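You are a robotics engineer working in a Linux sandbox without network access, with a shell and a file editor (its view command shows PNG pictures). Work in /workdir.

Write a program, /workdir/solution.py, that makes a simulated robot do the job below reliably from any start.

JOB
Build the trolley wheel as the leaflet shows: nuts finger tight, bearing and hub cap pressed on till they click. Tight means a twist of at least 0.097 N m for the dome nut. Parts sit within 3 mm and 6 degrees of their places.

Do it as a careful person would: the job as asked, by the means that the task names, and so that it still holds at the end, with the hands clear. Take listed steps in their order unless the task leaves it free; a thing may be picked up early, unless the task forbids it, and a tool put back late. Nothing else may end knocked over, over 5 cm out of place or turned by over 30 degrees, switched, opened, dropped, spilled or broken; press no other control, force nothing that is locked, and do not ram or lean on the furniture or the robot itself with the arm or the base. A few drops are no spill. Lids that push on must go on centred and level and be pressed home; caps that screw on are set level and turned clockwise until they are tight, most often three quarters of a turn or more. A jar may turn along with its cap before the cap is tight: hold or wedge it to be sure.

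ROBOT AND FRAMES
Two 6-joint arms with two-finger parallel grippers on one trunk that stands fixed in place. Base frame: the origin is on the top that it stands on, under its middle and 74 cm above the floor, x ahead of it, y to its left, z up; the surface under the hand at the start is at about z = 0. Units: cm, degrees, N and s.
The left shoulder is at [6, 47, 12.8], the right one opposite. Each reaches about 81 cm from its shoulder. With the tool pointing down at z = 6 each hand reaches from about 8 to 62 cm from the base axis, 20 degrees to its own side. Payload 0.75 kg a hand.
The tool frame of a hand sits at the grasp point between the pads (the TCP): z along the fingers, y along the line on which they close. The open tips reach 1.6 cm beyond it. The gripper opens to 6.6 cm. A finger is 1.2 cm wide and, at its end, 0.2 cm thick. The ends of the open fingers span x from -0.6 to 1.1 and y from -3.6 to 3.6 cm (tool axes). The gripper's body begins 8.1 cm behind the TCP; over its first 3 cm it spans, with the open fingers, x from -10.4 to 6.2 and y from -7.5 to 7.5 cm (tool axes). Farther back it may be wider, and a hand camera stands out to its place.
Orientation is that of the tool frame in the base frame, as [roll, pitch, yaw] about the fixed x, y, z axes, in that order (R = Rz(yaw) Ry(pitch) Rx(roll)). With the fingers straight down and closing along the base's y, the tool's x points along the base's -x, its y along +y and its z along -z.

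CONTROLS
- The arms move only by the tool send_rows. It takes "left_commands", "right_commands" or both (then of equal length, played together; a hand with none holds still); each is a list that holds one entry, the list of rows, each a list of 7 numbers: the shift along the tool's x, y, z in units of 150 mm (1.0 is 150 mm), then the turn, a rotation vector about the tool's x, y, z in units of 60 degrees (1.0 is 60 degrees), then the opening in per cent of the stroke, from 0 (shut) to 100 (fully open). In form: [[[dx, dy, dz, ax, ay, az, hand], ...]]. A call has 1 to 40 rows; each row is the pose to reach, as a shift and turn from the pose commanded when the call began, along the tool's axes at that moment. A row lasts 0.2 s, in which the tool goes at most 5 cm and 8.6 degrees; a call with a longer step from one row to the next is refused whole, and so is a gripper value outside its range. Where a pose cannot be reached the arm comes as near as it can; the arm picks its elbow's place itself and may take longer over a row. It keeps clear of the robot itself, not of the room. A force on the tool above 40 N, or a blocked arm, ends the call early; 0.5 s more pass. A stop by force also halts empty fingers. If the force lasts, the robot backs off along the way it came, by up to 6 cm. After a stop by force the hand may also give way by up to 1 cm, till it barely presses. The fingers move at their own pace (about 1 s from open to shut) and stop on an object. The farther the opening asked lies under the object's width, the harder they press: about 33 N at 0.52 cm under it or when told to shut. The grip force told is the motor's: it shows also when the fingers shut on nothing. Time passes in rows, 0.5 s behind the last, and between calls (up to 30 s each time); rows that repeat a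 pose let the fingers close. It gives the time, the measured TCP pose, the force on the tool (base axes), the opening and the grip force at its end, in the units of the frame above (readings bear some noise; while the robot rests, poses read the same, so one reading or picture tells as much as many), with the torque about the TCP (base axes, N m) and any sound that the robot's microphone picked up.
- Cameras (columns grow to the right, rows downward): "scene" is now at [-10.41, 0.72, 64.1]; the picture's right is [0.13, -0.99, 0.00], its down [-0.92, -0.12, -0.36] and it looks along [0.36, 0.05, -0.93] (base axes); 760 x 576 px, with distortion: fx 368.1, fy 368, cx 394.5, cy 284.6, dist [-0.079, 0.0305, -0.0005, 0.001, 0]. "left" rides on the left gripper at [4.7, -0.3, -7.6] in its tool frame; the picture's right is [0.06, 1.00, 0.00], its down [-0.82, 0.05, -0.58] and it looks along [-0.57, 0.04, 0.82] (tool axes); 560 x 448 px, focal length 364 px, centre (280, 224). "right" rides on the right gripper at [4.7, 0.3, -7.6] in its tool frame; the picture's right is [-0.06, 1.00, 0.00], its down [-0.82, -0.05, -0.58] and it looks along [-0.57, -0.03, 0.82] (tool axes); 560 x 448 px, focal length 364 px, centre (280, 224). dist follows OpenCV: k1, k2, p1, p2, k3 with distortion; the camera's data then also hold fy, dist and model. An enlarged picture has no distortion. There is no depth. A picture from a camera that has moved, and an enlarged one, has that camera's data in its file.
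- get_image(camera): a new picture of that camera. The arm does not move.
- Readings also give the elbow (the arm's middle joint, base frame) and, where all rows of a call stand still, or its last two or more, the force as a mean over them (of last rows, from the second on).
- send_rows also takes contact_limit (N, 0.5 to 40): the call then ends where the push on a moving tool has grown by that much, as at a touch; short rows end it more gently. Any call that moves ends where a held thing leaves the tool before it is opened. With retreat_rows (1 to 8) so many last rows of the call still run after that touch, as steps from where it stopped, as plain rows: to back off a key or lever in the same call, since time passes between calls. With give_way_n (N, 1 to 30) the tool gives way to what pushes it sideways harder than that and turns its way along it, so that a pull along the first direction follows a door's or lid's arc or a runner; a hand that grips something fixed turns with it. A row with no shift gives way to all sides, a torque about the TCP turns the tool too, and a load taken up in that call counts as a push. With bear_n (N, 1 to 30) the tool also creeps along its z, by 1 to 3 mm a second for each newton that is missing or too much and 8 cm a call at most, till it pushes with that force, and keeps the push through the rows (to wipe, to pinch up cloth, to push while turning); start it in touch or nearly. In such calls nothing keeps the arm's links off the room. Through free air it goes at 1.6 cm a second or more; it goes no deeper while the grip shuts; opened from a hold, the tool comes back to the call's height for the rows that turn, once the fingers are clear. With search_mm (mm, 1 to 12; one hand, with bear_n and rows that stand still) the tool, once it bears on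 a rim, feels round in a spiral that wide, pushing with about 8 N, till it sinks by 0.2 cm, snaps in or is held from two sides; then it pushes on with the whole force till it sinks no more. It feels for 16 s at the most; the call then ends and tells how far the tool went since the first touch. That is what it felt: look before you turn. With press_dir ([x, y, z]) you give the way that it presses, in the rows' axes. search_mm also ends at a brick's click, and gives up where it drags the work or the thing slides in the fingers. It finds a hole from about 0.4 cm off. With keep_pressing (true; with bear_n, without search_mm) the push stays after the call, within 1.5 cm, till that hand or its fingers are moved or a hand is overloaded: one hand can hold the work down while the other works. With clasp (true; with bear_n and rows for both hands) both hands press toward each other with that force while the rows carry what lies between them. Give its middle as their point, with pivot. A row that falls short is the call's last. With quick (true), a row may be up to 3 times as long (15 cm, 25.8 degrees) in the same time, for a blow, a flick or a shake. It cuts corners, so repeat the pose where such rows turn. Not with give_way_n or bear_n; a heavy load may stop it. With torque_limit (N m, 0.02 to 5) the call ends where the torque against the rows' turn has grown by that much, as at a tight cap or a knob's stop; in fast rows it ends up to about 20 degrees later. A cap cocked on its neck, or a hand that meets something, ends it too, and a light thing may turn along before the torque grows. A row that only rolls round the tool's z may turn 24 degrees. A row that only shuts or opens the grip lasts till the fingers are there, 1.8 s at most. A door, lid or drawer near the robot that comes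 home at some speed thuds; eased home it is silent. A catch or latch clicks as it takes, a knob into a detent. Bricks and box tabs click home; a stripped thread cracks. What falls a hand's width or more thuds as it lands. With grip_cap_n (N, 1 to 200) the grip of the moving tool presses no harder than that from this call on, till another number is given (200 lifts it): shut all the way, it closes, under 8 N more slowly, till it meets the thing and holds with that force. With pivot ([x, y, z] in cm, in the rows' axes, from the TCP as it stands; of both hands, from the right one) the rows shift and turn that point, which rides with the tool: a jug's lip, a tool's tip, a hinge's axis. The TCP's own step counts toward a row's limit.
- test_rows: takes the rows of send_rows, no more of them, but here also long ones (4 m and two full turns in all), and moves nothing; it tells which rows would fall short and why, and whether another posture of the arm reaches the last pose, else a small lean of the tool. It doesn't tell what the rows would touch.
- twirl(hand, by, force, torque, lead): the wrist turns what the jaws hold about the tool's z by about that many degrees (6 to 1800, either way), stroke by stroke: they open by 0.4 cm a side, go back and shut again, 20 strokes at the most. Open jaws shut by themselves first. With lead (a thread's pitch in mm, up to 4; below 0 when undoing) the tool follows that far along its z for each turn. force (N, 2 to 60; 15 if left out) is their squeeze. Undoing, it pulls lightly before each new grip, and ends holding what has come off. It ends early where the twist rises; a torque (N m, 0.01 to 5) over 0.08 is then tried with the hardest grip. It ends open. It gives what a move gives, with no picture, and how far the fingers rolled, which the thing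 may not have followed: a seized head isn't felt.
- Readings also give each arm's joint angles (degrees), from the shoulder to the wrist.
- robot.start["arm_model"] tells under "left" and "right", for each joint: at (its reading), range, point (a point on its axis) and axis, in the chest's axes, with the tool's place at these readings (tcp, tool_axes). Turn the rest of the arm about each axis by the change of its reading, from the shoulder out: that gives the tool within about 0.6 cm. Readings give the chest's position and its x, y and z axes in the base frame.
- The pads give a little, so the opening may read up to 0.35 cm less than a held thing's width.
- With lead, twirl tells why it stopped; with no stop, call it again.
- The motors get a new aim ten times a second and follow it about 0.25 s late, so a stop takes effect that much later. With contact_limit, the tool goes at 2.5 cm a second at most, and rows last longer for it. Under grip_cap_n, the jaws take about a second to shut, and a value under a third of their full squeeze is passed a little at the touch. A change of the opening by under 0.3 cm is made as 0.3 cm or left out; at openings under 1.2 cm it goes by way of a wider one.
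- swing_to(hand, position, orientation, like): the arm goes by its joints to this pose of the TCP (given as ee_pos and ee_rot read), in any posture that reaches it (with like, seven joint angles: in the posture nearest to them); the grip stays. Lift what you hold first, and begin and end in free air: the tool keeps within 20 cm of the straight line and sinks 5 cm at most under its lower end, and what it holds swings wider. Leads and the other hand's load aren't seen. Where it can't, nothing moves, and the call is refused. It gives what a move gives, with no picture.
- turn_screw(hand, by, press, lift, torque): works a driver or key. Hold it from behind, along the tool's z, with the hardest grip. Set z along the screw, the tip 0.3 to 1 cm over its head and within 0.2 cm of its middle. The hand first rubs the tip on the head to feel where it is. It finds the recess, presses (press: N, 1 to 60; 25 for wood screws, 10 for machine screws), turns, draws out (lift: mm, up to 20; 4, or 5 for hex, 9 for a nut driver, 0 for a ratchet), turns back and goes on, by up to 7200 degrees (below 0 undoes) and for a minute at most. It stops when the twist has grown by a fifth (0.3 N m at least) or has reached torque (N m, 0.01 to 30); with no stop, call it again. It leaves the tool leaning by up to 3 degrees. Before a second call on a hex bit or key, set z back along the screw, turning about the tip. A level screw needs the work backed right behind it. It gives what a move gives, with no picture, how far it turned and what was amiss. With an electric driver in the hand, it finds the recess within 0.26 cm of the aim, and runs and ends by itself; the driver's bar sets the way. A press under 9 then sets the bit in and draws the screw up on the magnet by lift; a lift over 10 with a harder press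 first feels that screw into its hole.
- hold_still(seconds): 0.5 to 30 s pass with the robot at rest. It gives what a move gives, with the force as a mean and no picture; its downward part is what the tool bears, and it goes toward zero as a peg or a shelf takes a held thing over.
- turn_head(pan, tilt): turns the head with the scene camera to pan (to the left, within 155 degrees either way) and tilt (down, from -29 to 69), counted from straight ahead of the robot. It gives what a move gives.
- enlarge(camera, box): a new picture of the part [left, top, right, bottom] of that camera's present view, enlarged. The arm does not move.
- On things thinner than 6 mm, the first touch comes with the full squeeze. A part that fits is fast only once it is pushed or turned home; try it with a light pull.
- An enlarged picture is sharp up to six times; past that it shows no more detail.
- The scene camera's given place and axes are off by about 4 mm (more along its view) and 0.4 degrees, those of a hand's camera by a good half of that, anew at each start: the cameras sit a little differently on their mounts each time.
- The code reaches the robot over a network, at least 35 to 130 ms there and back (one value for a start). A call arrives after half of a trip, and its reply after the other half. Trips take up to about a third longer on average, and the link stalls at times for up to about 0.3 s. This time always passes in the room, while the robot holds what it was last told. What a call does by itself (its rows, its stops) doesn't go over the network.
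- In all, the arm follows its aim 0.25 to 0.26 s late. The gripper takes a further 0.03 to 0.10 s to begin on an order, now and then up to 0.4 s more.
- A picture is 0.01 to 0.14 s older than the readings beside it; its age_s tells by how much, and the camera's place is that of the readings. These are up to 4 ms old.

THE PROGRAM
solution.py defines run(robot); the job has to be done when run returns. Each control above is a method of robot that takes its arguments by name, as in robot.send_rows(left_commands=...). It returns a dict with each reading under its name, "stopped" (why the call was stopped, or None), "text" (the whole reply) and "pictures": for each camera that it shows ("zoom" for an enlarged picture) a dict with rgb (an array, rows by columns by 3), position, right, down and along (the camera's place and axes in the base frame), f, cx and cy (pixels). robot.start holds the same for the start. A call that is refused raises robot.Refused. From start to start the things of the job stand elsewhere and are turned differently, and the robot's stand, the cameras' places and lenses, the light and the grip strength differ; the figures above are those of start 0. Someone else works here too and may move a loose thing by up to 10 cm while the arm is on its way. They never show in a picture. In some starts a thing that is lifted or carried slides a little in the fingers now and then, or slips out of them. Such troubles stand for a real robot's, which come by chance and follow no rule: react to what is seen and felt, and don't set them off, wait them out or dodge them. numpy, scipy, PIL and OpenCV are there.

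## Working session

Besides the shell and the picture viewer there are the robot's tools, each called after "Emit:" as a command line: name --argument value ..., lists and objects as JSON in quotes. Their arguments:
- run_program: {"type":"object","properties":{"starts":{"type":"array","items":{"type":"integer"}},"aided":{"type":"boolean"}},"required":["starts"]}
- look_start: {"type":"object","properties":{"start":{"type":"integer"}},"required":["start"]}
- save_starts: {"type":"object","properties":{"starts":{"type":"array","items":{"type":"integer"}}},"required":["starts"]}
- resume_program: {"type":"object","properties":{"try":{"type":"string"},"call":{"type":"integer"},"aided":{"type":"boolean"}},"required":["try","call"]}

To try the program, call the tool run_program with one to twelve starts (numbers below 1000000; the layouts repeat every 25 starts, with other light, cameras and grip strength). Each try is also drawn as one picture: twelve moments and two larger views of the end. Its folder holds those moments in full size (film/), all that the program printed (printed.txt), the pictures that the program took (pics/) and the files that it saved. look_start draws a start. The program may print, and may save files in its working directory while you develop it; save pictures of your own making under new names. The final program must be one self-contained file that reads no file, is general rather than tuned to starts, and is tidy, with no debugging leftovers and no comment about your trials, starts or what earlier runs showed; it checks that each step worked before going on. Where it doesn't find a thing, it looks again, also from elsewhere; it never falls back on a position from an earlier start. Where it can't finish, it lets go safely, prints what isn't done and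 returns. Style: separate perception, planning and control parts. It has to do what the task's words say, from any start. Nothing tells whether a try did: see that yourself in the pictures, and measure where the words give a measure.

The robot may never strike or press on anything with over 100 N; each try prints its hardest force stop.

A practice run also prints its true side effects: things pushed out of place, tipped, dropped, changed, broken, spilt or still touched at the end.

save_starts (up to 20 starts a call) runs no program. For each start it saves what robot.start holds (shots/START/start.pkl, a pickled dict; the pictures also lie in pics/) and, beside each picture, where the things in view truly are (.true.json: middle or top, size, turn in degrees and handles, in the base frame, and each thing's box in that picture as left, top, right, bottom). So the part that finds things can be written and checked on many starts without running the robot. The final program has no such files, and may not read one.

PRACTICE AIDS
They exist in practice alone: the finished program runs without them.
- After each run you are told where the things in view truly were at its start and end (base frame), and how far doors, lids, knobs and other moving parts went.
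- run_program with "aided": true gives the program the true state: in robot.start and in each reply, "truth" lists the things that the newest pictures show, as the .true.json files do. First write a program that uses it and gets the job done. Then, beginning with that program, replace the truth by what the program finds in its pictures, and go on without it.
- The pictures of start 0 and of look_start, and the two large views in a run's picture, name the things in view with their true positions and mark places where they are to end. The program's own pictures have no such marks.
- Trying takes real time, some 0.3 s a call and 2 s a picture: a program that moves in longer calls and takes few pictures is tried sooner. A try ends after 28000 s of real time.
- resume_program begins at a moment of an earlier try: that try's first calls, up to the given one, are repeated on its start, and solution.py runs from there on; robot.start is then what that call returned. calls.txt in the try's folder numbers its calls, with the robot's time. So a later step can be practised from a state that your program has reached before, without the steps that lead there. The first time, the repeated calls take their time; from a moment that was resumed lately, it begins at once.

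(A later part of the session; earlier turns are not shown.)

```bash
cd /workdir && cat src/a_base.py src/b_edges.py src/c_parts.py
```

```text
"""Builds the trolley wheel: tyre, outer rim half, four dome nuts, spacer tube, bearing, hub cap.

Lengths are in cm. A pose is a 4 x 4 matrix. The file has four parts: geometry, perception,
control and planning.
"""
import cv2
import numpy as np
from scipy.spatial.transform import Rotation

# ======================================================================================
# Geometry
# ======================================================================================
UP = np.array([0.0, 0.0, 1.0])


def pose(position=(0, 0, 0), rotation=None):
    result = np.eye(4)
    result[:3, 3] = position
    if rotation is not None:
        result[:3, :3] = rotation
    return result


def turn(rotvec):
    return Rotation.from_rotvec(rotvec).as_matrix()


def turn_z(degrees):
    return turn([0, 0, np.radians(degrees)])


def turn_y(degrees):
    return turn([0, np.radians(degrees), 0])


def rotvec_of(rotation):
    return Rotation.from_matrix(rotation).as_rotvec()


def inverse(frame):
    return pose(-frame[:3, :3].T @ frame[:3, 3], frame[:3, :3].T)


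def apply(frame, points):
    return np.asarray(points, float) @ frame[:3, :3].T + frame[:3, 3]


def nudge(step):
    """The pose for a small step: a shift followed by a rotation vector in radians."""
    return pose(step[:3], turn(step[3:]))


def difference(goal, now):
    """The shift and rotation vector from one pose to another, in the axes they are given in."""
    return np.r_[goal[:3, 3] - now[:3, 3], rotvec_of(goal[:3, :3] @ now[:3, :3].T)]


def raised(frame, height):
    return pose([0, 0, height]) @ frame


def heading(vector):
    return float(np.degrees(np.arctan2(vector[1], vector[0])))


def direction(degrees):
    return np.array([np.cos(np.radians(degrees)), np.sin(np.radians(degrees)), 0.0])


def wrap(angle, period=360.0):
    return (angle + period / 2) % period - period / 2


def yaw_of(frame):
    return heading(frame[:3, 0])


def tilt_of(frame):
    return float(np.degrees(np.arccos(min(1.0, abs(frame[2, 2])))))


def flat_distance(a, b):
    return float(np.hypot(a[0] - b[0], a[1] - b[1]))


def standing(position, yaw=0.0):
    """The pose of a part that stands upright."""
    return pose(position, turn_z(yaw))


def pointing_down(position, facing, pitch=0.0):
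    """The pose of a tool with its fingers down and its camera looking towards `facing`."""
    return pose(position, turn_z(facing) @ turn_y(pitch) @ np.diag([-1.0, 1.0, -1.0]))


def facing_of(tool):
    return heading(tool[:3, 1]) - 90.0


# ======================================================================================
# Perception: pictures and edge fitting
# ======================================================================================
class Picture:
    """One picture with its camera. `camera` is the camera's pose in the base frame."""

    def __init__(self, data):
        self.rgb = np.asarray(data["rgb"], np.float32)
        self.height, self.width = self.rgb.shape[:2]
        self.focal = np.array([data["f"], data.get("fy", data["f"])], float)
        self.centre = np.array([data["cx"], data["cy"]], float) - 0.5
        self.dist = data.get("dist")
        u, _, v = np.linalg.svd(np.c_[data["right"], data["down"], data["along"]])
        self.camera = pose(data["position"], u @ v)
        self.hidden = np.zeros((self.height, self.width), np.float32)
        self._channels = {}

    def project(self, points):
        """Pixels of points given in the camera's frame."""
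        depth = np.maximum(points[..., 2:], 0.5)
        xy = np.clip(points[..., :2] / depth, -3, 3)
        if self.dist is not None:
            k1, k2, p1, p2, k3 = self.dist
            x, y = xy[..., 0], xy[..., 1]
            r2 = x * x + y * y
            gain = 1 + r2 * (k1 + r2 * (k2 + r2 * k3))
            xy = np.stack([x * gain + 2 * p1 * x * y + p2 * (r2 + 2 * x * x),
                           y * gain + p1 * (r2 + 2 * y * y) + 2 * p2 * x * y], -1)
        return xy * self.focal + self.centre

    def pixels(self, points):
        """Pixels of points given in the base frame."""
        return self.project(apply(inverse(self.camera), points))

    def shows(self, pixels, margin=1.0):
        u, v = pixels[..., 0], pixels[..., 1]
        inside = (u > margin) & (u < self.width - 1 - margin) & (v > margin) & (v < self.height - 1 - margin)
        return inside & (sample(self.hidden, pixels) < 0.01)

    def box_round(self, point, radius):
        """The box to enlarge so as to show `radius` cm round a point; None if that takes the whole view."""
        size = np.array([self.width, self.height])
        depth = max(apply(inverse(self.camera), point)[2], 1.0)
        half = size / self.height * max(1.15 * radius * self.focal[0] / depth, self.height / 10)
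        if half[1] > 0.45 * self.height:
            return None
        middle = np.clip(self.pixels(point), half, size - half)
        return [int(value) for value in np.r_[middle - half, middle + half]]

    def hide(self, points):
        """Marks the outline of points in the camera's frame as blocked from view."""
        hull = cv2.convexHull(self.project(points).astype(np.float32))
        cv2.fillConvexPoly(self.hidden, np.round(hull).astype(np.int32), 1.0)

    def hide_post(self, foot, radius, height):
        """Marks an upright cylinder that stands at `foot` (base frame) as blocked from view."""
        ring = foot + radius * spokes(16)
        self.hide(apply(inverse(self.camera), np.r_[ring, ring + height * UP]))

    def channel(self, name):
        if name not in self._channels:
            r, g, b = cv2.split(cv2.GaussianBlur(self.rgb, (0, 0), 0.7))
            self._channels[name] = {
                "R": lambda: r,
                "grey": lambda: (r + g + b) / 3,
                "red": lambda: r - (g + b) / 2,
                "yellow": lambda: (r + g) / 2 - b,
                "blue": lambda: 60 * np.log((b + 8) / (r + 8)),
                "colour": lambda: np.maximum(b - 0.6 * r, r - 0.6 * b),
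                "log": lambda: 100 * np.log((r + g + b) / 3 + 20),
            }[name]()
        return self._channels[name]

    def slopes(self, name, blur, border):
        """The gradient of a channel, blurred by some pixels, inside a border of zeros."""
        image = cv2.GaussianBlur(self.channel(name), (0, 0), 0.6 * blur)
        slope = np.dstack([cv2.Sobel(image, -1, 1, 0), cv2.Sobel(image, -1, 0, 1)]) * blur / 3
        slope[cv2.dilate(self.hidden, np.ones((3, 3))) > 0] = 0
        return np.pad(slope, ((border, border), (border, border), (0, 0)))


def sample(image, pixels):
    shape = pixels.shape[:-1]
    grid = np.asarray(pixels, np.float32).reshape(-1, shape[-1], 2)
    values = cv2.remap(image, grid[..., 0], grid[..., 1], cv2.INTER_LINEAR, borderMode=cv2.BORDER_REPLICATE)
    return values.reshape(shape + image.shape[2:])


class Edge:
    """Points along an edge of a part. `sign` tells whether `channel` rises (1) or falls (-1)
    towards `outward`; 0 takes either."""

    def __init__(self, points, along, outward, channel, sign, weight=1.0):
        self.points, self.along, self.outward = points, along, outward
        self.channel, self.sign, self.weight = channel, sign, weight

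    def only(self, keep):
        return Edge(self.points[keep], self.along[keep], self.outward[keep], self.channel, self.sign, self.weight)


def spokes(count):
    angle = (np.arange(count) + 0.5) * 2 * np.pi / count
    return np.c_[np.cos(angle), np.sin(angle), np.zeros(count)]


def circle(centre, radius, channel, sign, count=32, weight=1.0):
    out = spokes(count)
    return Edge(np.asarray(centre) + radius * out, np.cross(UP, out), out, channel, sign, weight)


def outline(eye, profile, channel, sign, count=96, weight=1.0):
    """The silhouette of a turned part with a convex (radius, height) profile, seen from `eye`."""
    out = spokes(count)
    radius, height = np.asarray(profile, float).T
    slope = (radius - (out @ eye)[:, None]) / np.maximum(eye[2] - height, 0.1)
    pick = slope.argmax(1)
    points = out * radius[pick, None] + UP * height[pick, None]
    return Edge(points, np.cross(UP, out), out, channel, sign, weight)


def segment(start, end, outward, channel, sign, count=8, weight=1.0):
    start, end = np.asarray(start, float), np.asarray(end, float)
    share = ((np.arange(count) + 0.5) / count)[:, None]
    along = (end - start) / np.linalg.norm(end - start)
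    return Edge(start + share * (end - start), np.tile(along, (count, 1)), np.tile(outward, (count, 1)),
                channel, sign, weight)


def edge_in_picture(picture, place, edge):
    """The pixels of an edge's points, and the outward normals there."""
    if not len(edge.points):
        return np.zeros((0, 2)), np.zeros((0, 2))
    pixels = picture.project(apply(place, edge.points))
    along = picture.project(apply(place, edge.points + 0.01 * edge.along)) - pixels
    outward = picture.project(apply(place, edge.points + 0.01 * edge.outward)) - pixels
    normal = along[:, ::-1] * [1, -1] / (np.linalg.norm(along, axis=1, keepdims=True) + 1e-9)
    return pixels, normal * np.sign((normal * outward).sum(1, keepdims=True))


def match_edge(picture, place, edge, reach):
    """Looks across an edge, `reach` pixels each way, for where the picture has it.
    Gives the points in view, their pixels as found, the normals and the edge's contrast there."""
    pixels, normal = edge_in_picture(picture, place, edge)
    offsets = np.arange(-reach - 1.0, reach + 1.01, 0.5)
    line = pixels[:, None] + offsets[:, None] * normal[:, None]
    side = normal[:, None, ::-1] * [1, -1]
    image = picture.channel(edge.channel)
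    values = (sample(image, line - side) + sample(image, line) + sample(image, line + side)) / 3
    rise = values[:, 2:] - values[:, :-2]
    rise = rise * edge.sign if edge.sign else np.abs(rise)
    peak = (rise[:, 1:-1] >= rise[:, 2:]) & (rise[:, 1:-1] >= rise[:, :-2])
    merit = np.where(peak, rise[:, 1:-1], 0) * (1 - 0.5 * (offsets[2:-2] / (reach + 0.5)) ** 2)
    best = merit.argmax(1) + 1
    rows = np.arange(len(best))
    before, top, after = rise[rows, best - 1], rise[rows, best], rise[rows, best + 1]
    shift = offsets[best + 1] + 0.25 * np.clip((before - after) / np.minimum(before - 2 * top + after, -1e-6), -2, 2)
    found = pixels + shift[:, None] * normal
    seen = picture.shows(pixels, 2) & picture.shows(found, 2)
    contrast = np.where(merit.max(1) > 0, top, 0)
    return edge.points[seen], found[seen], normal[seen], contrast[seen]


class Fit:
    """A part as fitted in a picture: `place` is its pose in the camera's frame, `share` the part
    of its edge points in view that were found, `count` their number."""

    def __init__(self, picture, place, share, count):
        self.picture, self.place, self.share, self.count = picture, place, share, count

    @property
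    def pose(self):
        return self.picture.camera @ self.place


def fit_edges(picture, guess, edges_of, leeway, reach, faint=3.0):
    """Refines the pose `guess` (camera frame) of a part whose edges, for an eye at some point in the
    part's frame, are given by `edges_of`. `leeway` is how far the guess may be off along and about
    the part's axes (cm, degrees); `reach` is how far edges are first sought (cm)."""
    leeway = np.r_[leeway[:3], np.radians(leeway[3:])]
    scale = picture.focal[0] / np.linalg.norm(guess[:3, 3])
    reaches = [max(2.0, reach * scale)]
    while reaches[-1] > 2.0:
        reaches.append(max(2.0, reaches[-1] * 0.6))
    step, share, count = np.zeros(6), 0.0, 0
    for pixels in [reaches[0]] + reaches + [2.0]:
        place = guess @ nudge(step)
        edges = [edge for edge in edges_of(inverse(place)[:3, 3]) if len(edge.points)]
        matches = [match_edge(picture, place, edge, round(pixels)) for edge in edges]
        if sum(len(match[0]) for match in matches) < 12:
            return Fit(picture, place, 0.0, 0)
        points, found, normal, contrast = (np.concatenate(column) for column in zip(*matches))
        trust = np.concatenate([edge.weight * np.clip(match[3] / (3 * faint), 0, 1) * (match[3] > faint)
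                                for edge, match in zip(edges, matches)])

        def misses(at):
            return ((picture.project(apply(guess @ nudge(at), points)) - found) * normal).sum(1)

        for _ in range(4):
            miss = misses(step)
            slope = np.stack([(misses(step + 1e-4 * axis) - miss) / 1e-4 for axis in np.eye(6)], 1)
            weight = trust / (1 + (miss / (0.25 * pixels)) ** 2) ** 2 / (0.5 * pixels) ** 2
            step = step - np.linalg.solve(slope.T @ (weight[:, None] * slope) + np.diag(leeway ** -2),
                                          slope.T @ (weight * miss) + step / leeway ** 2)
        good = (np.abs(misses(step)) < 1.0) & (contrast > faint)
        share, count = float(good.mean()), int(good.sum())
    return Fit(picture, guess @ nudge(step), share, count)


def sweep_edges(picture, guess, edges_of, spread, grain, yaws=(0,), sizes=(1.0,), strong=25.0):
    """Slides a part's edges over the picture in steps of `grain`, up to `spread` cm from the pose `guess`
    (camera frame), at several yaws and distances. Gives (score, pose) for each of these, the best first."""
    scale = picture.focal[0] / guess[2, 3]
    stride = max(1, round(grain * scale))
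    shifts = np.arange(-int(spread * scale / stride), int(spread * scale / stride) + 1) * stride
    slopes, results = {}, []
    for yaw in yaws:
        for size in sizes:
            place = pose(guess[:3, 3] / size, guess[:3, :3] @ turn_z(yaw))
            total, weights = np.zeros((len(shifts),) * 2, np.float32), 1e-9
            for edge in edges_of(inverse(place)[:3, 3]):
                if edge.channel not in slopes:
                    slopes[edge.channel] = picture.slopes(edge.channel, stride, shifts[-1] + 1)
                for pixel, normal in zip(*edge_in_picture(picture, place, edge)):
                    column, row = np.round(pixel).astype(int) + 1
                    if 0 < column <= picture.width and 0 < row <= picture.height:
                        window = slopes[edge.channel][row::stride, column::stride][:len(shifts), :len(shifts)]
                        rise, skew = window @ normal, np.abs(window @ [normal[1], -normal[0]])
                        rise = (rise * edge.sign if edge.sign else np.abs(rise)) - skew
                        total += edge.weight * np.clip(rise / strong, 0, 1) ** 0.5
                    weights += edge.weight
            row, column = np.unravel_index(total.argmax(), total.shape)
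            moved = place[:3, 3] + np.r_[[shifts[column], shifts[row]] / picture.focal * place[2, 3], 0]
            results.append((float(total[row, column] / weights), pose(moved, place[:3, :3])))
    return sorted(results, key=lambda result: -result[0])


# ======================================================================================
# Perception: the parts' shapes. Each part's frame is at the middle of its underside.
# ======================================================================================
RIM_FACE = 2.6
FLANGE_TOP, POCKET_FLOOR, STUD_TOP, BOSS_TOP = 5.2, 5.8, 6.0, 6.6
STUD_PLACES = [3.9 * direction(90 * k) for k in range(4)]
HOLE_PLACES = [3.3 * direction(90 * k + 45) for k in range(4)]


def seen_past(points, eye, radius, height):
    """Which points show through a round opening at `height`."""
    crossing = points + (eye - points) * ((height - points[:, 2]) / np.maximum(eye[2] - points[:, 2], 1.0))[:, None]
    return (np.hypot(crossing[:, 0], crossing[:, 1]) < radius) | (points[:, 2] > height)


def studded_edges(eye):
    edges = [circle(place + 2.5 * UP, 0.86, "R", 1) for place in HOLE_PLACES]
    edges.append(circle(2.5 * UP, 0.75, "R", 1))
    edges += [circle(place + STUD_TOP * UP, 0.29, "grey", 0, 12, 0.3) for place in STUD_PLACES]
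    edges.append(outline(eye, [(5.8, 0.1), (5.8, 0.75), (4.75, 2.35), (4.5, 2.6)], "red", -1, weight=0.5))
    return edges


def tyred_edges(eye):
    """The studded half as it shows inside the tyre."""
    edges = [edge.only(seen_past(edge.points, eye, TYRE_BORE - 0.1, TYRE_BEAD)) for edge in studded_edges(eye)[:-1]]
    drum = circle(2.35 * UP, 4.75, "red", -1, 64, 0.5)
    bead = circle(TYRE_BEAD * UP, TYRE_BORE, "red", -1, 64, 0.1)
    return edges + [drum.only(seen_past(drum.points, eye, TYRE_BORE - 0.1, TYRE_BEAD) & (drum.outward @ eye < 0)),
                    bead.only(bead.outward @ eye > TYRE_BORE + 0.1 * eye[2])]


def outer_edges(eye):
    edges = [circle(place + RIM_FACE * UP, 0.85, "R", 1) for place in HOLE_PLACES]
    edges += [circle(place + RIM_FACE * UP, 0.435, "R", 1, 20) for place in STUD_PLACES]
    edges.append(outline(eye, [(5.8, 1.8), (5.8, 2.42), (5.58, 2.6)], "red", -1))
    return edges


def joined_edges(eye):
    """The outer half as it shows on the wheel, in the wheel's frame."""
    edges = [circle(place + FLANGE_TOP * UP, 0.85, "R", 1) for place in HOLE_PLACES]
    return edges + [outline(eye, [(5.8, 4.4), (5.8, 5.02), (5.58, FLANGE_TOP)], "red", -1)]


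TYRE_BORE, TYRE_BEAD = 4.87, 4.15
TYRE_TREAD = [(8.8, 0.33), (9.45, 0.8), (9.8, 1.3), (9.97, 2.0), (9.97, 3.0), (9.8, 3.7), (9.45, 4.2), (8.8, 4.67),
              (7.8, 4.98)]


def tyre_edges(eye):
    far, near = (circle(TYRE_BEAD * UP, TYRE_BORE, *looks, 72) for looks in (("log", 1), ("colour", -1)))
    bottom = circle(0.85 * UP, TYRE_BORE, "colour", -1, 72)
    wall_seen = far.outward @ eye < TYRE_BORE
    return [far.only(wall_seen), near.only(~wall_seen), bottom.only(seen_past(bottom.points, eye, TYRE_BORE, TYRE_BEAD)),
            outline(eye, TYRE_TREAD, "blue", 1, 144)]


NUT_FLATS, NUT_HEX, NUT_HEIGHT = 1.3, 0.9, 1.75


def nut_edges(eye):
    corners = [NUT_FLATS / np.sqrt(3) * direction(60 * k) for k in range(7)]
    faces = [direction(60 * k + 30) for k in range(6)]
    shown = [face @ eye > NUT_FLATS / 2 + 0.05 * eye[2] for face in faces]
    edges = []
    for k, face in enumerate(faces):
        top = segment(corners[k] + NUT_HEX * UP, corners[k + 1] + NUT_HEX * UP, face, "grey", -1, 8)
        ray = (eye - top.points) / np.linalg.norm(eye - top.points, axis=1, keepdims=True)
        beside_dome = np.linalg.norm(np.cross(1.15 * UP - top.points, ray), axis=1) > 0.6
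        edges.append(top.only(beside_dome | shown[k]))
        if shown[k]:
            edges.append(segment(corners[k], corners[k + 1], face, "log", 0, 8))
        if shown[k] or shown[k - 1]:
            edges.append(segment(corners[k] + 0.1 * UP, corners[k] + 0.85 * UP, np.cross(UP, eye), "log", 0, 4, 0.5))
    return edges


BEARING_WIDTH, BEARING_HEIGHT = 2.6, 0.8


def bearing_edges(eye):
    top = BEARING_HEIGHT * UP
    return [circle(top, 1.22, "R", -1, 40, 0.3), circle(top, 1.1, "R", 1, 40), circle(top, 0.75, "R", -1, 32),
            circle(top, 0.51, "R", 1, 24, 0.3)]


CAP_WIDTH, CAP_HEIGHT = 4.0, 1.4


def cap_edges(eye):
    hole = circle(CAP_HEIGHT * UP, 0.55, "R", 1, 32)
    return [outline(eye, [(2.01, 0.0), (2.01, 1.2), (1.82, 1.4)], "yellow", -1, 64), hole]


TUBE_WIDTH, TUBE_LENGTH = 1.4, 4.8


def tube_edges(eye):
    top = TUBE_LENGTH * UP
    edges = [circle(top, 0.52, "grey", 1, 32), circle(top, 0.635, "grey", -1, 32, 0.2)]
    for side in (-1, 1):
        out = direction(heading(eye) + side * np.degrees(np.arccos(0.7 / max(np.hypot(eye[0], eye[1]), 0.8))))
        edges.append(segment(0.7 * out + 0.2 * UP, 0.7 * out + 4.4 * UP, out, "log", 0, 16, 0.5))
    foot = circle(0.05 * UP, 0.7, "log", 0, 32, 0.5)
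    return edges + [foot.only(foot.outward @ eye > 0.7)]


class Kind:
    """A kind of part. `level` is the height of its underside before it is picked up, `posts` are the
    (radius, top) of cylinders that enclose it, and `grain` is the size of its finest edges.
    It is gripped where it is `width` wide, with the fingertips `tips` above its underside."""

    def __init__(self, name, edges, posts, grain, symmetry=0, width=0.0, tips=0.0, level=0.0, good=0.5):
        self.name, self.edges, self.posts, self.grain, self.symmetry = name, edges, posts, grain, symmetry
        self.width, self.tips, self.level, self.good = width, tips, level, good
        self.radius, self.height = np.max(posts, 0)
        self.large = self.radius > 5


STUDDED = Kind("studded half", studded_edges, [(5.8, 2.6), (4.3, 6.0)], 0.15, 90, width=4.9, tips=1.9)
TYRE = Kind("tyre", tyre_edges, [(10.0, 4.0), (9.0, 5.0)], 0.25, width=5.15, tips=2.3, good=0.35)
OUTER = Kind("outer half", outer_edges, [(5.8, 2.6), (1.7, 4.0)], 0.15, 90, width=3.4, tips=2.9)
NUT = Kind("dome nut", nut_edges, [(0.75, NUT_HEIGHT)], 0.04, 60, width=NUT_FLATS, tips=0.27, good=0.4)
TUBE = Kind("spacer tube", tube_edges, [(0.7, TUBE_LENGTH), (3.5, 0.0)], 0.04, width=TUBE_WIDTH, tips=3.4, level=1.0)
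BEARING = Kind("bearing", bearing_edges, [(1.3, BEARING_HEIGHT)], 0.04, width=BEARING_WIDTH, tips=0.35)
CAP = Kind("hub cap", cap_edges, [(2.0, CAP_HEIGHT)], 0.08, width=CAP_WIDTH, tips=0.45)
TYRED = Kind("wheel", tyred_edges, TYRE.posts + [(4.3, 6.0)], 0.15, 90)
JOINED = Kind("wheel", joined_edges, TYRE.posts + [(4.7, 8.0)], 0.15, 90)
```

```bash
cd /workdir && cat src/d_find.py src/e_hand.py src/f_kin.py src/h_room.py
```

```text
# ======================================================================================
# Perception: finding parts
# ======================================================================================
def plane_grid(centre, height, half, step):
    ticks = np.arange(-round(half / step), round(half / step) + 1) * step
    x, y = np.meshgrid(ticks + centre[0], ticks + centre[1])
    return np.stack([x, y, np.full_like(x, height)], -1)


def top_view(picture, image, grid):
    """`image` as it lies on a plane grid, and where the picture shows that plane."""
    pixels = picture.pixels(grid)
    return sample(image, pixels), picture.shows(pixels)


def best_match(view, seen, template, least_seen=0.4):
    """Slides a template (NaN: any value) over the seen part of a view.
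    Gives the best correlation and its row and column in the view."""
    used = np.isfinite(template).astype(np.float32)
    pattern = np.nan_to_num(template).astype(np.float32)
    seen = seen.astype(np.float32)
    view = (view - view.mean()).astype(np.float32) * seen

    def slide(image, kernel):
        return cv2.filter2D(image, -1, kernel, borderType=cv2.BORDER_CONSTANT)

    count = np.maximum(slide(seen, used), 1)
    view_sum, pattern_sum = slide(view, used), slide(seen, pattern)
    view_spread = np.maximum(slide(view * view, used) - view_sum ** 2 / count, 0) + 4 * count
    pattern_spread = np.maximum(slide(seen, pattern * pattern) - pattern_sum ** 2 / count, 0) + 1e-3 * count
    score = (slide(view, pattern) - view_sum * pattern_sum / count) / np.sqrt(view_spread * pattern_spread)
    score *= (count / used.sum()) ** 0.25 * (count > least_seen * used.sum())
    spot = np.unravel_index(score.argmax(), score.shape)
    return float(score[spot]), spot


def discs(half, step, rings):
    """A template painted with (centre, radius, value) discs, later ones on top."""
    grid = plane_grid((0, 0), 0, half, step)
    template = np.full(grid.shape[:2], np.nan, np.float32)
    for centre, radius, value in rings:
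        template[np.hypot(grid[..., 0] - centre[0], grid[..., 1] - centre[1]) < radius] = value
    return template


def locate(picture, kind, guess, spread, tilt=0.3, depth=0.06):
    """Fits a part that is within `spread` cm and `tilt` degrees of the pose `guess`, and whose distance is
    known to the share `depth`. Gives None if it is not there."""
    yaws = np.arange(-kind.symmetry / 2, kind.symmetry / 2, 6) if kind.symmetry else (0,)
    sizes = (1 - depth, 1, 1 + depth) if depth * kind.radius > kind.grain or kind is TUBE else (1,)
    place = inverse(picture.camera) @ guess
    leeway = (0.5, 0.5, 2 * depth * place[2, 3], tilt, tilt, 6 if kind.symmetry else 0.01)
    best = None
    for score, rough in sweep_edges(picture, place, kind.edges, spread, kind.grain, yaws, sizes)[:3]:
        fit = fit_edges(picture, rough, kind.edges, leeway, 2.5 * kind.grain)
        fit.score = score
        if best is None or fit.count > best.count:
            best = fit
    note("locate", kind.name, best.score, best.share, best.count, best.pose[:3, 3], yaw_of(best.pose), tilt_of(best.pose))
    keep(picture=picture, tag=kind.name, kind=kind.edges.__name__, guess=guess, place=best.place, spread=spread, tilt=tilt)
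    return best if best.share > kind.good and best.count > 20 else None


# ======================================================================================
# Perception: where a hand and its camera truly are
# ======================================================================================
def finger_edges(width, tips):
    """The fingers' silhouette in the tool's frame, as the hand's camera sees it."""
    edges = []
    for side in (-1, 1):
        mirror, shift, inward = np.array([1, side, 1]), np.array([0, width / 2, 0]), [0, -side, 0]
        lines = [((0.973, 0.292, 1.4), (1.376, 1.149, -0.6), [1, 0, 0], 14),
                 ((-0.139, 0.031, 1.3), (-1.707, 0.466, -3.0), inward, 28)]
        if tips:
            lines.append(((0.72, 0.011, 1.597), (-0.1, 0.002, 1.557), inward, 10))
        edges += [segment((start + shift) * mirror, (end + shift) * mirror, out, "log", 1, count)
                  for start, end, out, count in lines]
    return edges


def fit_fingers(picture, mount, width):
    """The tool's pose in the camera's frame, from a picture of the open fingers."""
    leeway = (0.25, 0.25, 0.3, 0.2, 0.2, 0.2)
    rough = fit_edges(picture, inverse(mount), lambda eye: finger_edges(width, False), leeway, 0.6)
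    return fit_edges(picture, rough.place, lambda eye: finger_edges(width, True), leeway, 0.1)


def hide_fingers(picture, mount, width):
    finger = [(1.0, -0.08, 1.7), (-0.3, -0.08, 1.7), (1.05, 0.35, 1.6), (2.25, 2.7, -4.1), (-2.7, 0.55, -5.5),
              (-2.7, 6.0, -5.5)]
    carriage = [(2.7, 0.2, -4.2), (2.7, 9.0, -4.2), (0.5, 0.2, -6.0), (0.5, 9.0, -6.0)]
    for side in (-1, 1):
        for body in (finger, carriage):
            picture.hide(apply(inverse(mount), (np.array(body) + [0, width / 2, 0]) * [1, side, 1]))


class Calibration:
    """A Kalman filter for what the readings of an arm leave out. It learns from parts that stand
    upright at a known height, and from one part being seen again at the same spot."""

    OFFSET, SAG, LEVEL, MOUNT, SPOT = slice(0, 6), slice(6, 12), 12, slice(13, 19), slice(19, 22)

    def __init__(self, chain, mount):
        self.chain, self.given_mount = chain, mount
        self.state = np.zeros(22)
        self.spread = np.diag(np.r_[np.radians([0.8, 1.2, 1.2, 2, 2, 1.5]), np.radians([0, 1, 1, 0, 1, 0]), 0.15,
                                    0.04, 0.03, 0.05, np.radians([0.2] * 3), 0, 0, 0] ** 2)
        self.drift = np.diag(np.r_[np.radians([0.02, 0.03, 0.03, 0.05, 0.05, 0.03]), np.zeros(6), 0.015,
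                                   np.zeros(9)] ** 2)

    def offsets(self, angles, state):
        tool, points, axes = self.chain.frames(angles)
        levers = (np.cross((tool[:3, 3] + points[4]) / 2 - points, -UP) * axes).sum(1) / 50
        return state[self.OFFSET] + state[self.SAG] * levers

    def tool(self, angles, state=None):
        state = self.state if state is None else state
        return raised(self.chain.forward(angles + self.offsets(angles, state)), state[self.LEVEL])

    def mount(self, state=None):
        return nudge((self.state if state is None else state)[self.MOUNT]) @ self.given_mount

    def angles_for(self, goal, near):
        """The readings at which the tool truly is at `goal`, or None."""
        angles = self.chain.solve(raised(goal, -self.state[self.LEVEL]), near)
        return None if angles is None else angles - self.offsets(angles, self.state)

    def learn(self, angles, place, level, depth_error, flat, again):
        """Takes in a part seen at `place` (camera frame) whose underside is at height `level`.
        `flat` says that the fit also tells tilt and yaw; `again` that it was the last part seen."""

        def misses(state):
            part = self.tool(angles, state) @ self.mount(state) @ place
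            x, y, yaw = state[self.SPOT]
            return np.r_[part[:3, 3] - [x, y, level], part[:2, 2], np.radians(wrap(yaw_of(part) - np.degrees(yaw), 90))]

        camera = self.tool(angles) @ self.mount()
        part = camera @ place
        if not again or np.linalg.norm(misses(self.state)[:2]) > 1.5:
            self.state[self.SPOT] = [part[0, 3], part[1, 3], np.radians(yaw_of(part))]
            self.spread[self.SPOT, :] = self.spread[:, self.SPOT] = 0
            self.spread[self.SPOT, self.SPOT] = np.diag([25.0, 25.0, 1.0])
        self.spread += self.drift
        ray = (part[:3, 3] - camera[:3, 3]) * depth_error
        noise = np.diag(np.r_[[0.025] * 3, np.radians([0.25] * 3) if flat else [1e3] * 3] ** 2)
        noise[:3, :3] += np.outer(ray, ray)
        miss = misses(self.state)
        slope = np.stack([(misses(self.state + 1e-5 * axis) - miss) / 1e-5 for axis in np.eye(22)], 1)
        weight = np.linalg.inv(slope @ self.spread @ slope.T + noise)
        surprise = float(miss @ weight @ miss)
        note("learn", miss[:3], np.degrees(miss[3:]), round(surprise, 1))
        if surprise > 40:
            return again and self.learn(angles, place, level, depth_error, flat, False)
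        gain = self.spread @ slope.T @ weight
        self.state -= gain @ miss
        self.spread -= gain @ slope @ self.spread
        return True


# ======================================================================================
# Control: an arm's kinematics
# ======================================================================================
class Chain:
    """The six joints of an arm. Angles are in radians."""

    def __init__(self, model, chest):
        self.used = [k for k, axis in enumerate(model["axis"]) if np.linalg.norm(axis) > 0.5]
        self.zero = np.radians(model["at"])[self.used]
        self.low, self.high = np.radians(model["range"])[self.used].T
        self.points = apply(chest, np.array(model["point"])[self.used])
        axes = np.array(model["axis"])[self.used] @ chest[:3, :3].T
        self.axes = axes / np.linalg.norm(axes, axis=1, keepdims=True)
        u, _, v = np.linalg.svd(np.transpose(model["tool_axes"]))
        self.tool = chest @ pose(model["tcp"], u @ v)

    def frames(self, angles):
        """The tool's pose, and the joints' points and axes."""
        moved, points, axes = np.eye(4), [], []
        for point, axis, rotation in zip(self.points, self.axes, turn(self.axes * (angles - self.zero)[:, None])):
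            points.append(moved[:3, :3] @ point + moved[:3, 3])
            axes.append(moved[:3, :3] @ axis)
            moved = moved @ pose(point - rotation @ point, rotation)
        return moved @ self.tool, np.array(points), np.array(axes)

    def forward(self, angles):
        return self.frames(angles)[0]

    def jacobian(self, angles):
        tool, points, axes = self.frames(angles)
        return np.c_[np.cross(axes, tool[:3, 3] - points), axes].T

    def solve(self, goal, angles):
        """The angles near the given ones that put the tool at `goal`; None if there are none."""
        scale = np.array([1, 1, 1, 20, 20, 20])
        for _ in range(60):
            miss = difference(goal, self.forward(angles)) * scale
            if np.abs(miss).max() < 1e-3:
                return angles
            slope = self.jacobian(angles) * scale[:, None]
            step = np.linalg.solve(slope.T @ slope + 0.05 * np.eye(6), slope.T @ miss)
            angles = angles + step / max(1.0, np.abs(step).max() / 0.4)
        return None


# ======================================================================================
# Planning: room for the hand
# ======================================================================================
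MAST_POSTS = [(0, 0, 6.0, 0, 5.0), (0, 0, 4.7, 0, 10.0)] + [(2 - 0.3 * z, 0, 3.8, z - 3, z + 3) for z in range(12, 45, 5)]


def posts_of(kind, position, margin):
    """Upright cylinders (x, y, radius, bottom, top) that enclose a part."""
    return [(position[0], position[1], radius + margin, -5.0, kind.level + top + 0.2) for radius, top in kind.posts]


def hand_points(opening):
    """Points on the outside of the hand and on the camera's line of sight, in the tool's frame."""
    points = [(1.5, 0, -1.5), (3.0, 0, -4.5)]
    for z, back, front, thick in ((TIP, -0.2, 0.8, 0.2), (0.5, -0.5, 1.1, 0.7), (-0.6, -0.9, 1.4, 1.15),
                                  (-2.0, -1.4, 1.8, 1.8), (-4.1, -2.2, 2.3, 2.7)):
        points += [(x, side * (opening / 2 + y), z) for x in (back, front) for y in (0, thick) for side in (-1, 1)]
    for z in (-7.6, -11.0):
        points += [(x, y, z) for x in (-3, 3) for y in (-7.5, -4, 0, 4, 7.5)]
        points += [(x, y, z) for x in (-10.4, -7, 6.2) for y in (-2, 2)]
    return np.r_[points, 4.5 * spokes(8) - 15 * UP, 4.5 * spokes(8) - 20 * UP]


def clearance(points, posts):
    """How far points stay outside all cylinders; below zero they are inside one."""
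    x, y, radius, bottom, top = np.array(posts, float).T[:, :, None]
    aside = np.hypot(points[:, 0] - x, points[:, 1] - y) - radius
    return float(np.maximum(aside, np.maximum(points[:, 2] - top, bottom - points[:, 2])).min())


def crowding(tool, opening, posts):
    """A cost for how far the hand reaches into things, or towards where the leaflet may stand."""
    points = apply(tool, hand_points(opening))
    ahead = (points[:, 0] - 33 - 0.3 * points[:, 2])[np.abs(points[:, 1]) < 37]
    return 10 * max(0.0, -clearance(points, posts)) + 0.5 * ahead.max(initial=0.0)
```

```bash
cd /workdir && cat src/g_arm.py
```

```text
# ======================================================================================
# Control: moving an arm whose joints are soft and stick
# ======================================================================================
FULL_OPENING = 6.6
TIP = 1.58                    # the fingertips lie this far beyond the tool's origin
MAST = np.array([-4.0, 0.0])  # where the mast passes the height of a travelling gripper
MAST_ROOM, BASE_ROOM = 17.0, 20.0


class Failure(Exception):
    """A step that could not be done."""


def take_picture(robot, camera, box=None):
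    if box is None:
        return Picture(robot.get_image(camera=camera)["pictures"][camera])
    return Picture(robot.enlarge(camera=camera, box=box)["pictures"]["zoom"])


def straight(start, goal, pace):
    """Poses on the straight way to `goal`, at most `pace` cm and 6 degrees apart."""
    step = difference(goal, start)
    count = int(np.ceil(max(np.linalg.norm(step[:3]) / pace, np.degrees(np.linalg.norm(step[3:])) / 6, 0.5)))
    return [pose(start[:3, 3] + step[:3] * k / count, turn(step[3:] * k / count) @ start[:3, :3])
            for k in range(1, count + 1)]


def away_from(position, centre, room):
    away = position[:2] - centre[:2]
    return np.r_[centre[:2] + away * max(1.0, room / np.linalg.norm(away)), position[2]]


def through(corners, pace):
    path = []
    for before, after in zip(corners, corners[1:]):
        if np.abs(difference(after, before)).max() > 1e-3:
            path += straight(before, after, pace)
    return path or corners[-1:]


class Arm:
    """One arm. Its goals are true poses of the tool; it turns them into commands that allow for the
    calibration and for how far each joint trails its command in either direction."""

    def __init__(self, robot, side):
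        start = robot.start
        self.robot, self.side = robot, side
        self.chain = Chain(start["arm_model"][side], pose(start["chest position"], np.transpose(start["chest axes"])))
        self.shoulder = self.chain.points[1]
        self.lens = Picture(start["pictures"][side])
        self.told_mount = inverse(self.chain.tool) @ self.lens.camera
        self.calibration = Calibration(self.chain, self.told_mount)
        self.camera_fitted = False
        self.extra_trail = {1: np.zeros(6), -1: np.zeros(6)}
        self.opening = FULL_OPENING
        self.aim = None           # the commanded joint angles; None when the robot has changed them
        self.read(start)

    # ---- readings ----
    def read(self, reply):
        self.reply = reply
        self.width = reply[self.side + "_width"]
        joints = np.radians(reply[self.side + "_joint angles"])[self.chain.used]
        rotation = Rotation.from_euler("xyz", reply[self.side + "_ee_rot"], degrees=True).as_matrix()
        angles = self.chain.solve(pose(reply[self.side + "_ee_pos"], rotation), joints)
        self.angles = joints if angles is None else angles
        return reply

    @property
    def tool(self):
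        return self.calibration.tool(self.angles)

    def bearing(self, position):
        return heading(np.asarray(position)[:2] - self.shoulder[:2])

    def reach(self, position):
        return flat_distance(position, self.shoulder)

    def fit_camera(self):
        """Finds how the camera sits on the hand, from a picture of the open fingers."""
        fit = fit_fingers(Picture(self.robot.get_image(camera=self.side)["pictures"][self.side]), self.told_mount, self.width)
        note("fingers", self.side, fit.share, difference(inverse(fit.place), self.told_mount))
        if fit.share > 0.75:
            self.calibration.given_mount, self.camera_fitted = inverse(fit.place), True

    def look(self, at=None, radius=None):
        """A picture from the hand's camera, with its true pose and the fingers masked. If a point is
        given, the picture is enlarged to show `radius` cm round it."""
        if not self.camera_fitted and self.width > FULL_OPENING - 0.2:
            self.fit_camera()
        self.lens.camera = self.tool @ self.calibration.mount()
        box = None if at is None else self.lens.box_round(at, radius)
        picture = take_picture(self.robot, self.side, box)
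        angles = self.chain.solve(picture.camera @ inverse(self.told_mount), self.angles)
        self.angles = self.angles if angles is None else angles
        picture.camera = self.tool @ self.calibration.mount()
        hide_fingers(picture, self.calibration.mount(), self.width)
        return picture

    def viewpoint(self, target, facing, distance, pitch=0.0, angle=20.0):
        """The tool's pose from which the camera has `target` at a distance, `angle` degrees off the fingers."""
        rotation = pointing_down((0, 0, 0), facing, pitch)[:3, :3]
        return pose(target - rotation @ (self.told_mount[:3, 3] + distance * turn_y(-angle) @ UP), rotation)

    # ---- commands ----
    def trail(self, angles, way):
        """How far each joint's command must lead it while it turns in the direction `way`."""
        reach = self.reach(self.chain.forward(angles)[:3, 3])
        usual = ([0.2, 0.6 - 0.017 * reach, 0.1, 0.1, 0.1, 0.2] if way > 0 else
                 [-0.2, -0.05 * reach, -0.65, -0.1, -0.22, -0.2])
        return np.radians(usual) + self.extra_trail[way]

    def rows(self, aims, opening):
        """Rows that lead through the given commanded joint angles."""
        start = self.chain.forward(self.aim)
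        poses = [self.chain.forward(aim) for aim in aims]
        return [self.row(inverse(start) @ each, opening) for each in poses]

    @staticmethod
    def row(step, opening):
        return [*map(float, step[:3, 3] / 15), *map(float, np.degrees(rotvec_of(step[:3, :3])) / 60),
                float(np.clip(100 * opening / FULL_OPENING, 0, 100))]

    def send(self, rows, **options):
        return self.read(self.robot.send_rows(**{self.side + "_commands": [rows]}, **options))

    def take_command(self):
        """Gives the arm a known command where it stands. Only for free air."""
        aim = self.angles + (self.trail(self.angles, 1) + self.trail(self.angles, -1)) / 2
        goal = self.chain.forward(aim)
        like = np.zeros(7)
        like[self.chain.used] = np.degrees(aim)
        try:
            self.read(self.robot.swing_to(hand=self.side, position=goal[:3, 3].tolist(), like=like.tolist(),
                                          orientation=Rotation.from_matrix(goal[:3, :3]).as_euler("xyz", degrees=True).tolist()))
        except self.robot.Refused:
            note("swing refused")
        self.aim = aim

    def relax(self):
        """Moves the command to the middle of the joints' play, so that the hand stays and presses on nothing."""
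        aims = self.within_row_limits([self.angles + (self.trail(self.angles, 1) + self.trail(self.angles, -1)) / 2])
        self.send(self.rows(aims, self.opening))
        self.aim = aims[-1]

    def plan(self, path):
        """The joint angles along a path of true poses, or None where one is out of reach."""
        angles, result = self.angles, []
        for goal in path:
            angles = self.calibration.angles_for(goal, angles)
            if angles is None or np.any(angles < self.chain.low + 0.05) or np.any(angles > self.chain.high - 0.05):
                return None
            result.append(angles)
        return result

    def follow(self, path, opening=None, free=True, **options):
        """Moves through a list of true poses, one row each. `free` says that nothing is touched on
        the way, so that the move tells how far the joints trail."""
        if self.aim is None:
            self.take_command()
        self.opening = self.opening if opening is None else opening
        targets = self.plan(path)
        if targets is None:
            raise Failure("a pose is out of the %s arm's reach" % self.side)
        aims, before = [], self.angles
        lead, heading_of = self.aim - self.angles, np.zeros(6)
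        for target in targets:
            step = target - before
            wanted = np.where(step > 0, self.trail(target, 1), self.trail(target, -1))
            change = (wanted - lead) * np.minimum(1, np.abs(step) / np.radians(0.08))
            lead = lead + change
            heading_of = np.where(heading_of * step > 0, heading_of + step, np.where(np.abs(step) > 2e-4, step, heading_of))
            if np.abs(change).max() > np.radians(0.5):
                aims.append(before + lead)
            aims.append(target + lead)
            before = target
        aims = self.within_row_limits(aims) + aims[-1:]
        for first in range(0, len(aims), 20):
            reply = self.send(self.rows(aims[first:first + 20], self.opening), **options)
            if reply["stopped"] or "short" in reply["text"]:
                note("stopped", reply["stopped"], reply["text"].split("clock")[0], reply["text"].split("chest axes")[-1][50:])
                self.aim = None
                raise Failure("the %s arm was stopped: %s" % (self.side, reply["stopped"] or "it fell short"))
            self.aim = aims[first:first + 20][-1]
        note("moved", self.side, self.tool[:3, 3], difference(self.tool, path[-1])[:3], np.degrees(self.aim - self.angles), np.degrees(heading_of))
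        if free:
            for way in (1, -1):
                error = self.aim - self.angles - self.trail(self.angles, way)
                self.extra_trail[way] += 0.5 * np.clip(error, -0.02, 0.02) * (heading_of * way > np.radians(0.25))

    def within_row_limits(self, aims):
        result, before = [], self.aim
        for aim in aims:
            step = difference(self.chain.forward(aim), self.chain.forward(before))
            count = int(np.ceil(max(np.linalg.norm(step[:3]) / 4.5, np.degrees(np.linalg.norm(step[3:])) / 8, 0.5)))
            result += [before + (aim - before) * k / count for k in range(1, count + 1)]
            before = aim
        return result

    def can_follow(self, path, opening):
        """Whether a path is in reach and clear of the robot itself."""
        targets = self.plan(path)
        if targets is None:
            return False
        if self.aim is None:
            self.take_command()
        picked = np.unique(np.linspace(0, len(targets) - 1, 30).round().astype(int))
        try:
            reply = self.robot.test_rows(**{self.side + "_commands": [self.rows([targets[k] for k in picked], opening)]})
        except self.robot.Refused:
            return False
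        return "every row is in reach" in reply["text"]

    def move(self, goal, pace=2.5, **options):
        self.follow(straight(self.tool, goal, pace), **options)

    def lift(self, height, pace=1.0, **options):
        self.move(raised(self.tool, height), pace, **options)

    def settle(self, goal, tolerance=0.06, run_up=1.5, tries=6):
        """Comes to rest at `goal`, taking a run-up from above as often as the joints stick short of it."""
        side = np.cross(UP, direction(self.bearing(goal[:3, 3])))
        start = pose(run_up * (UP + 0.25 * side - 0.2 * np.cross(side, UP))) @ goal
        for _ in range(tries):
            self.move(start)
            self.follow(straight(start, goal, 0.5))
            miss = difference(self.tool, goal)
            if np.linalg.norm(miss[:2]) < tolerance and abs(miss[2]) < 2.5 * tolerance:
                break

    def in_the_open(self, position):
        return away_from(away_from(position, MAST, MAST_ROOM), self.shoulder, BASE_ROOM)

    def route(self, goal, height):
        """A way to `goal`: up to `height`, across, clear of the mast and the arm's base, then down."""
        start = self.tool
        if flat_distance(start[:3, 3], goal[:3, 3]) < 6 and min(start[2, 3], goal[2, 3]) > height - 6 \
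                and np.linalg.norm(difference(goal, start)[3:]) < np.radians(45):
            return straight(start, goal, 2.5)
        ends = [pose(np.r_[end[:2, 3], max(end[2, 3], height)], end[:3, :3]) for end in (start, goal)]
        places = [self.in_the_open(end[:3, 3]) for end in ends]
        twists = [wrap(facing_of(end) - self.bearing(end[:3, 3])) for end in ends]
        leans = [rotvec_of(turn_z(-facing_of(end)) @ end[:3, :3] @ np.diag([-1.0, 1.0, -1.0])) for end in ends]
        count = int(np.ceil(max(np.linalg.norm(places[1] - places[0]) / 2.5, abs(twists[1] - twists[0]) / 6, 1)))
        corners = [start, ends[0]]
        for share in np.arange(count + 1) / count:
            place, twist, lean = (first + share * (last - first) for first, last in (places, twists, leans))
            place = self.in_the_open(place)
            corners.append(pose(place, turn_z(self.bearing(place) + twist) @ turn(lean) @ np.diag([-1.0, 1.0, -1.0])))
        return through(corners + [ends[1], goal], 3.0)

    def travel(self, goal, height=15.0, **options):
        self.follow(self.route(goal, height), **options)

    # ---- fingers and forces ----
    def grip(self, opening, **options):
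        """Opens or shuts the fingers where the hand is."""
        self.opening = opening
        self.send([self.row(np.eye(4), opening)] * 2, **options)

    def holds(self, width):
        return self.opening == 0 and width - 0.45 < self.width < width + 0.3

    def back_off(self, distance):
        """Draws the hand back along its fingers, whatever its command has become."""
        count = int(np.ceil(distance))
        self.send([self.row(pose(-UP * distance * k / count), self.opening) for k in range(1, count + 1)])
        self.aim = None

    def press(self, force, rows=10, **options):
        """Bears down along the fingers. Gives the robot's report."""
        self.aim = None
        return self.send([self.row(np.eye(4), self.opening)] * rows, bear_n=force, **options)["text"]

    def twirl(self, **options):
        self.aim = None
        text = self.read(self.robot.twirl(hand=self.side, **options))["text"]
        self.opening = self.width
        return text
```

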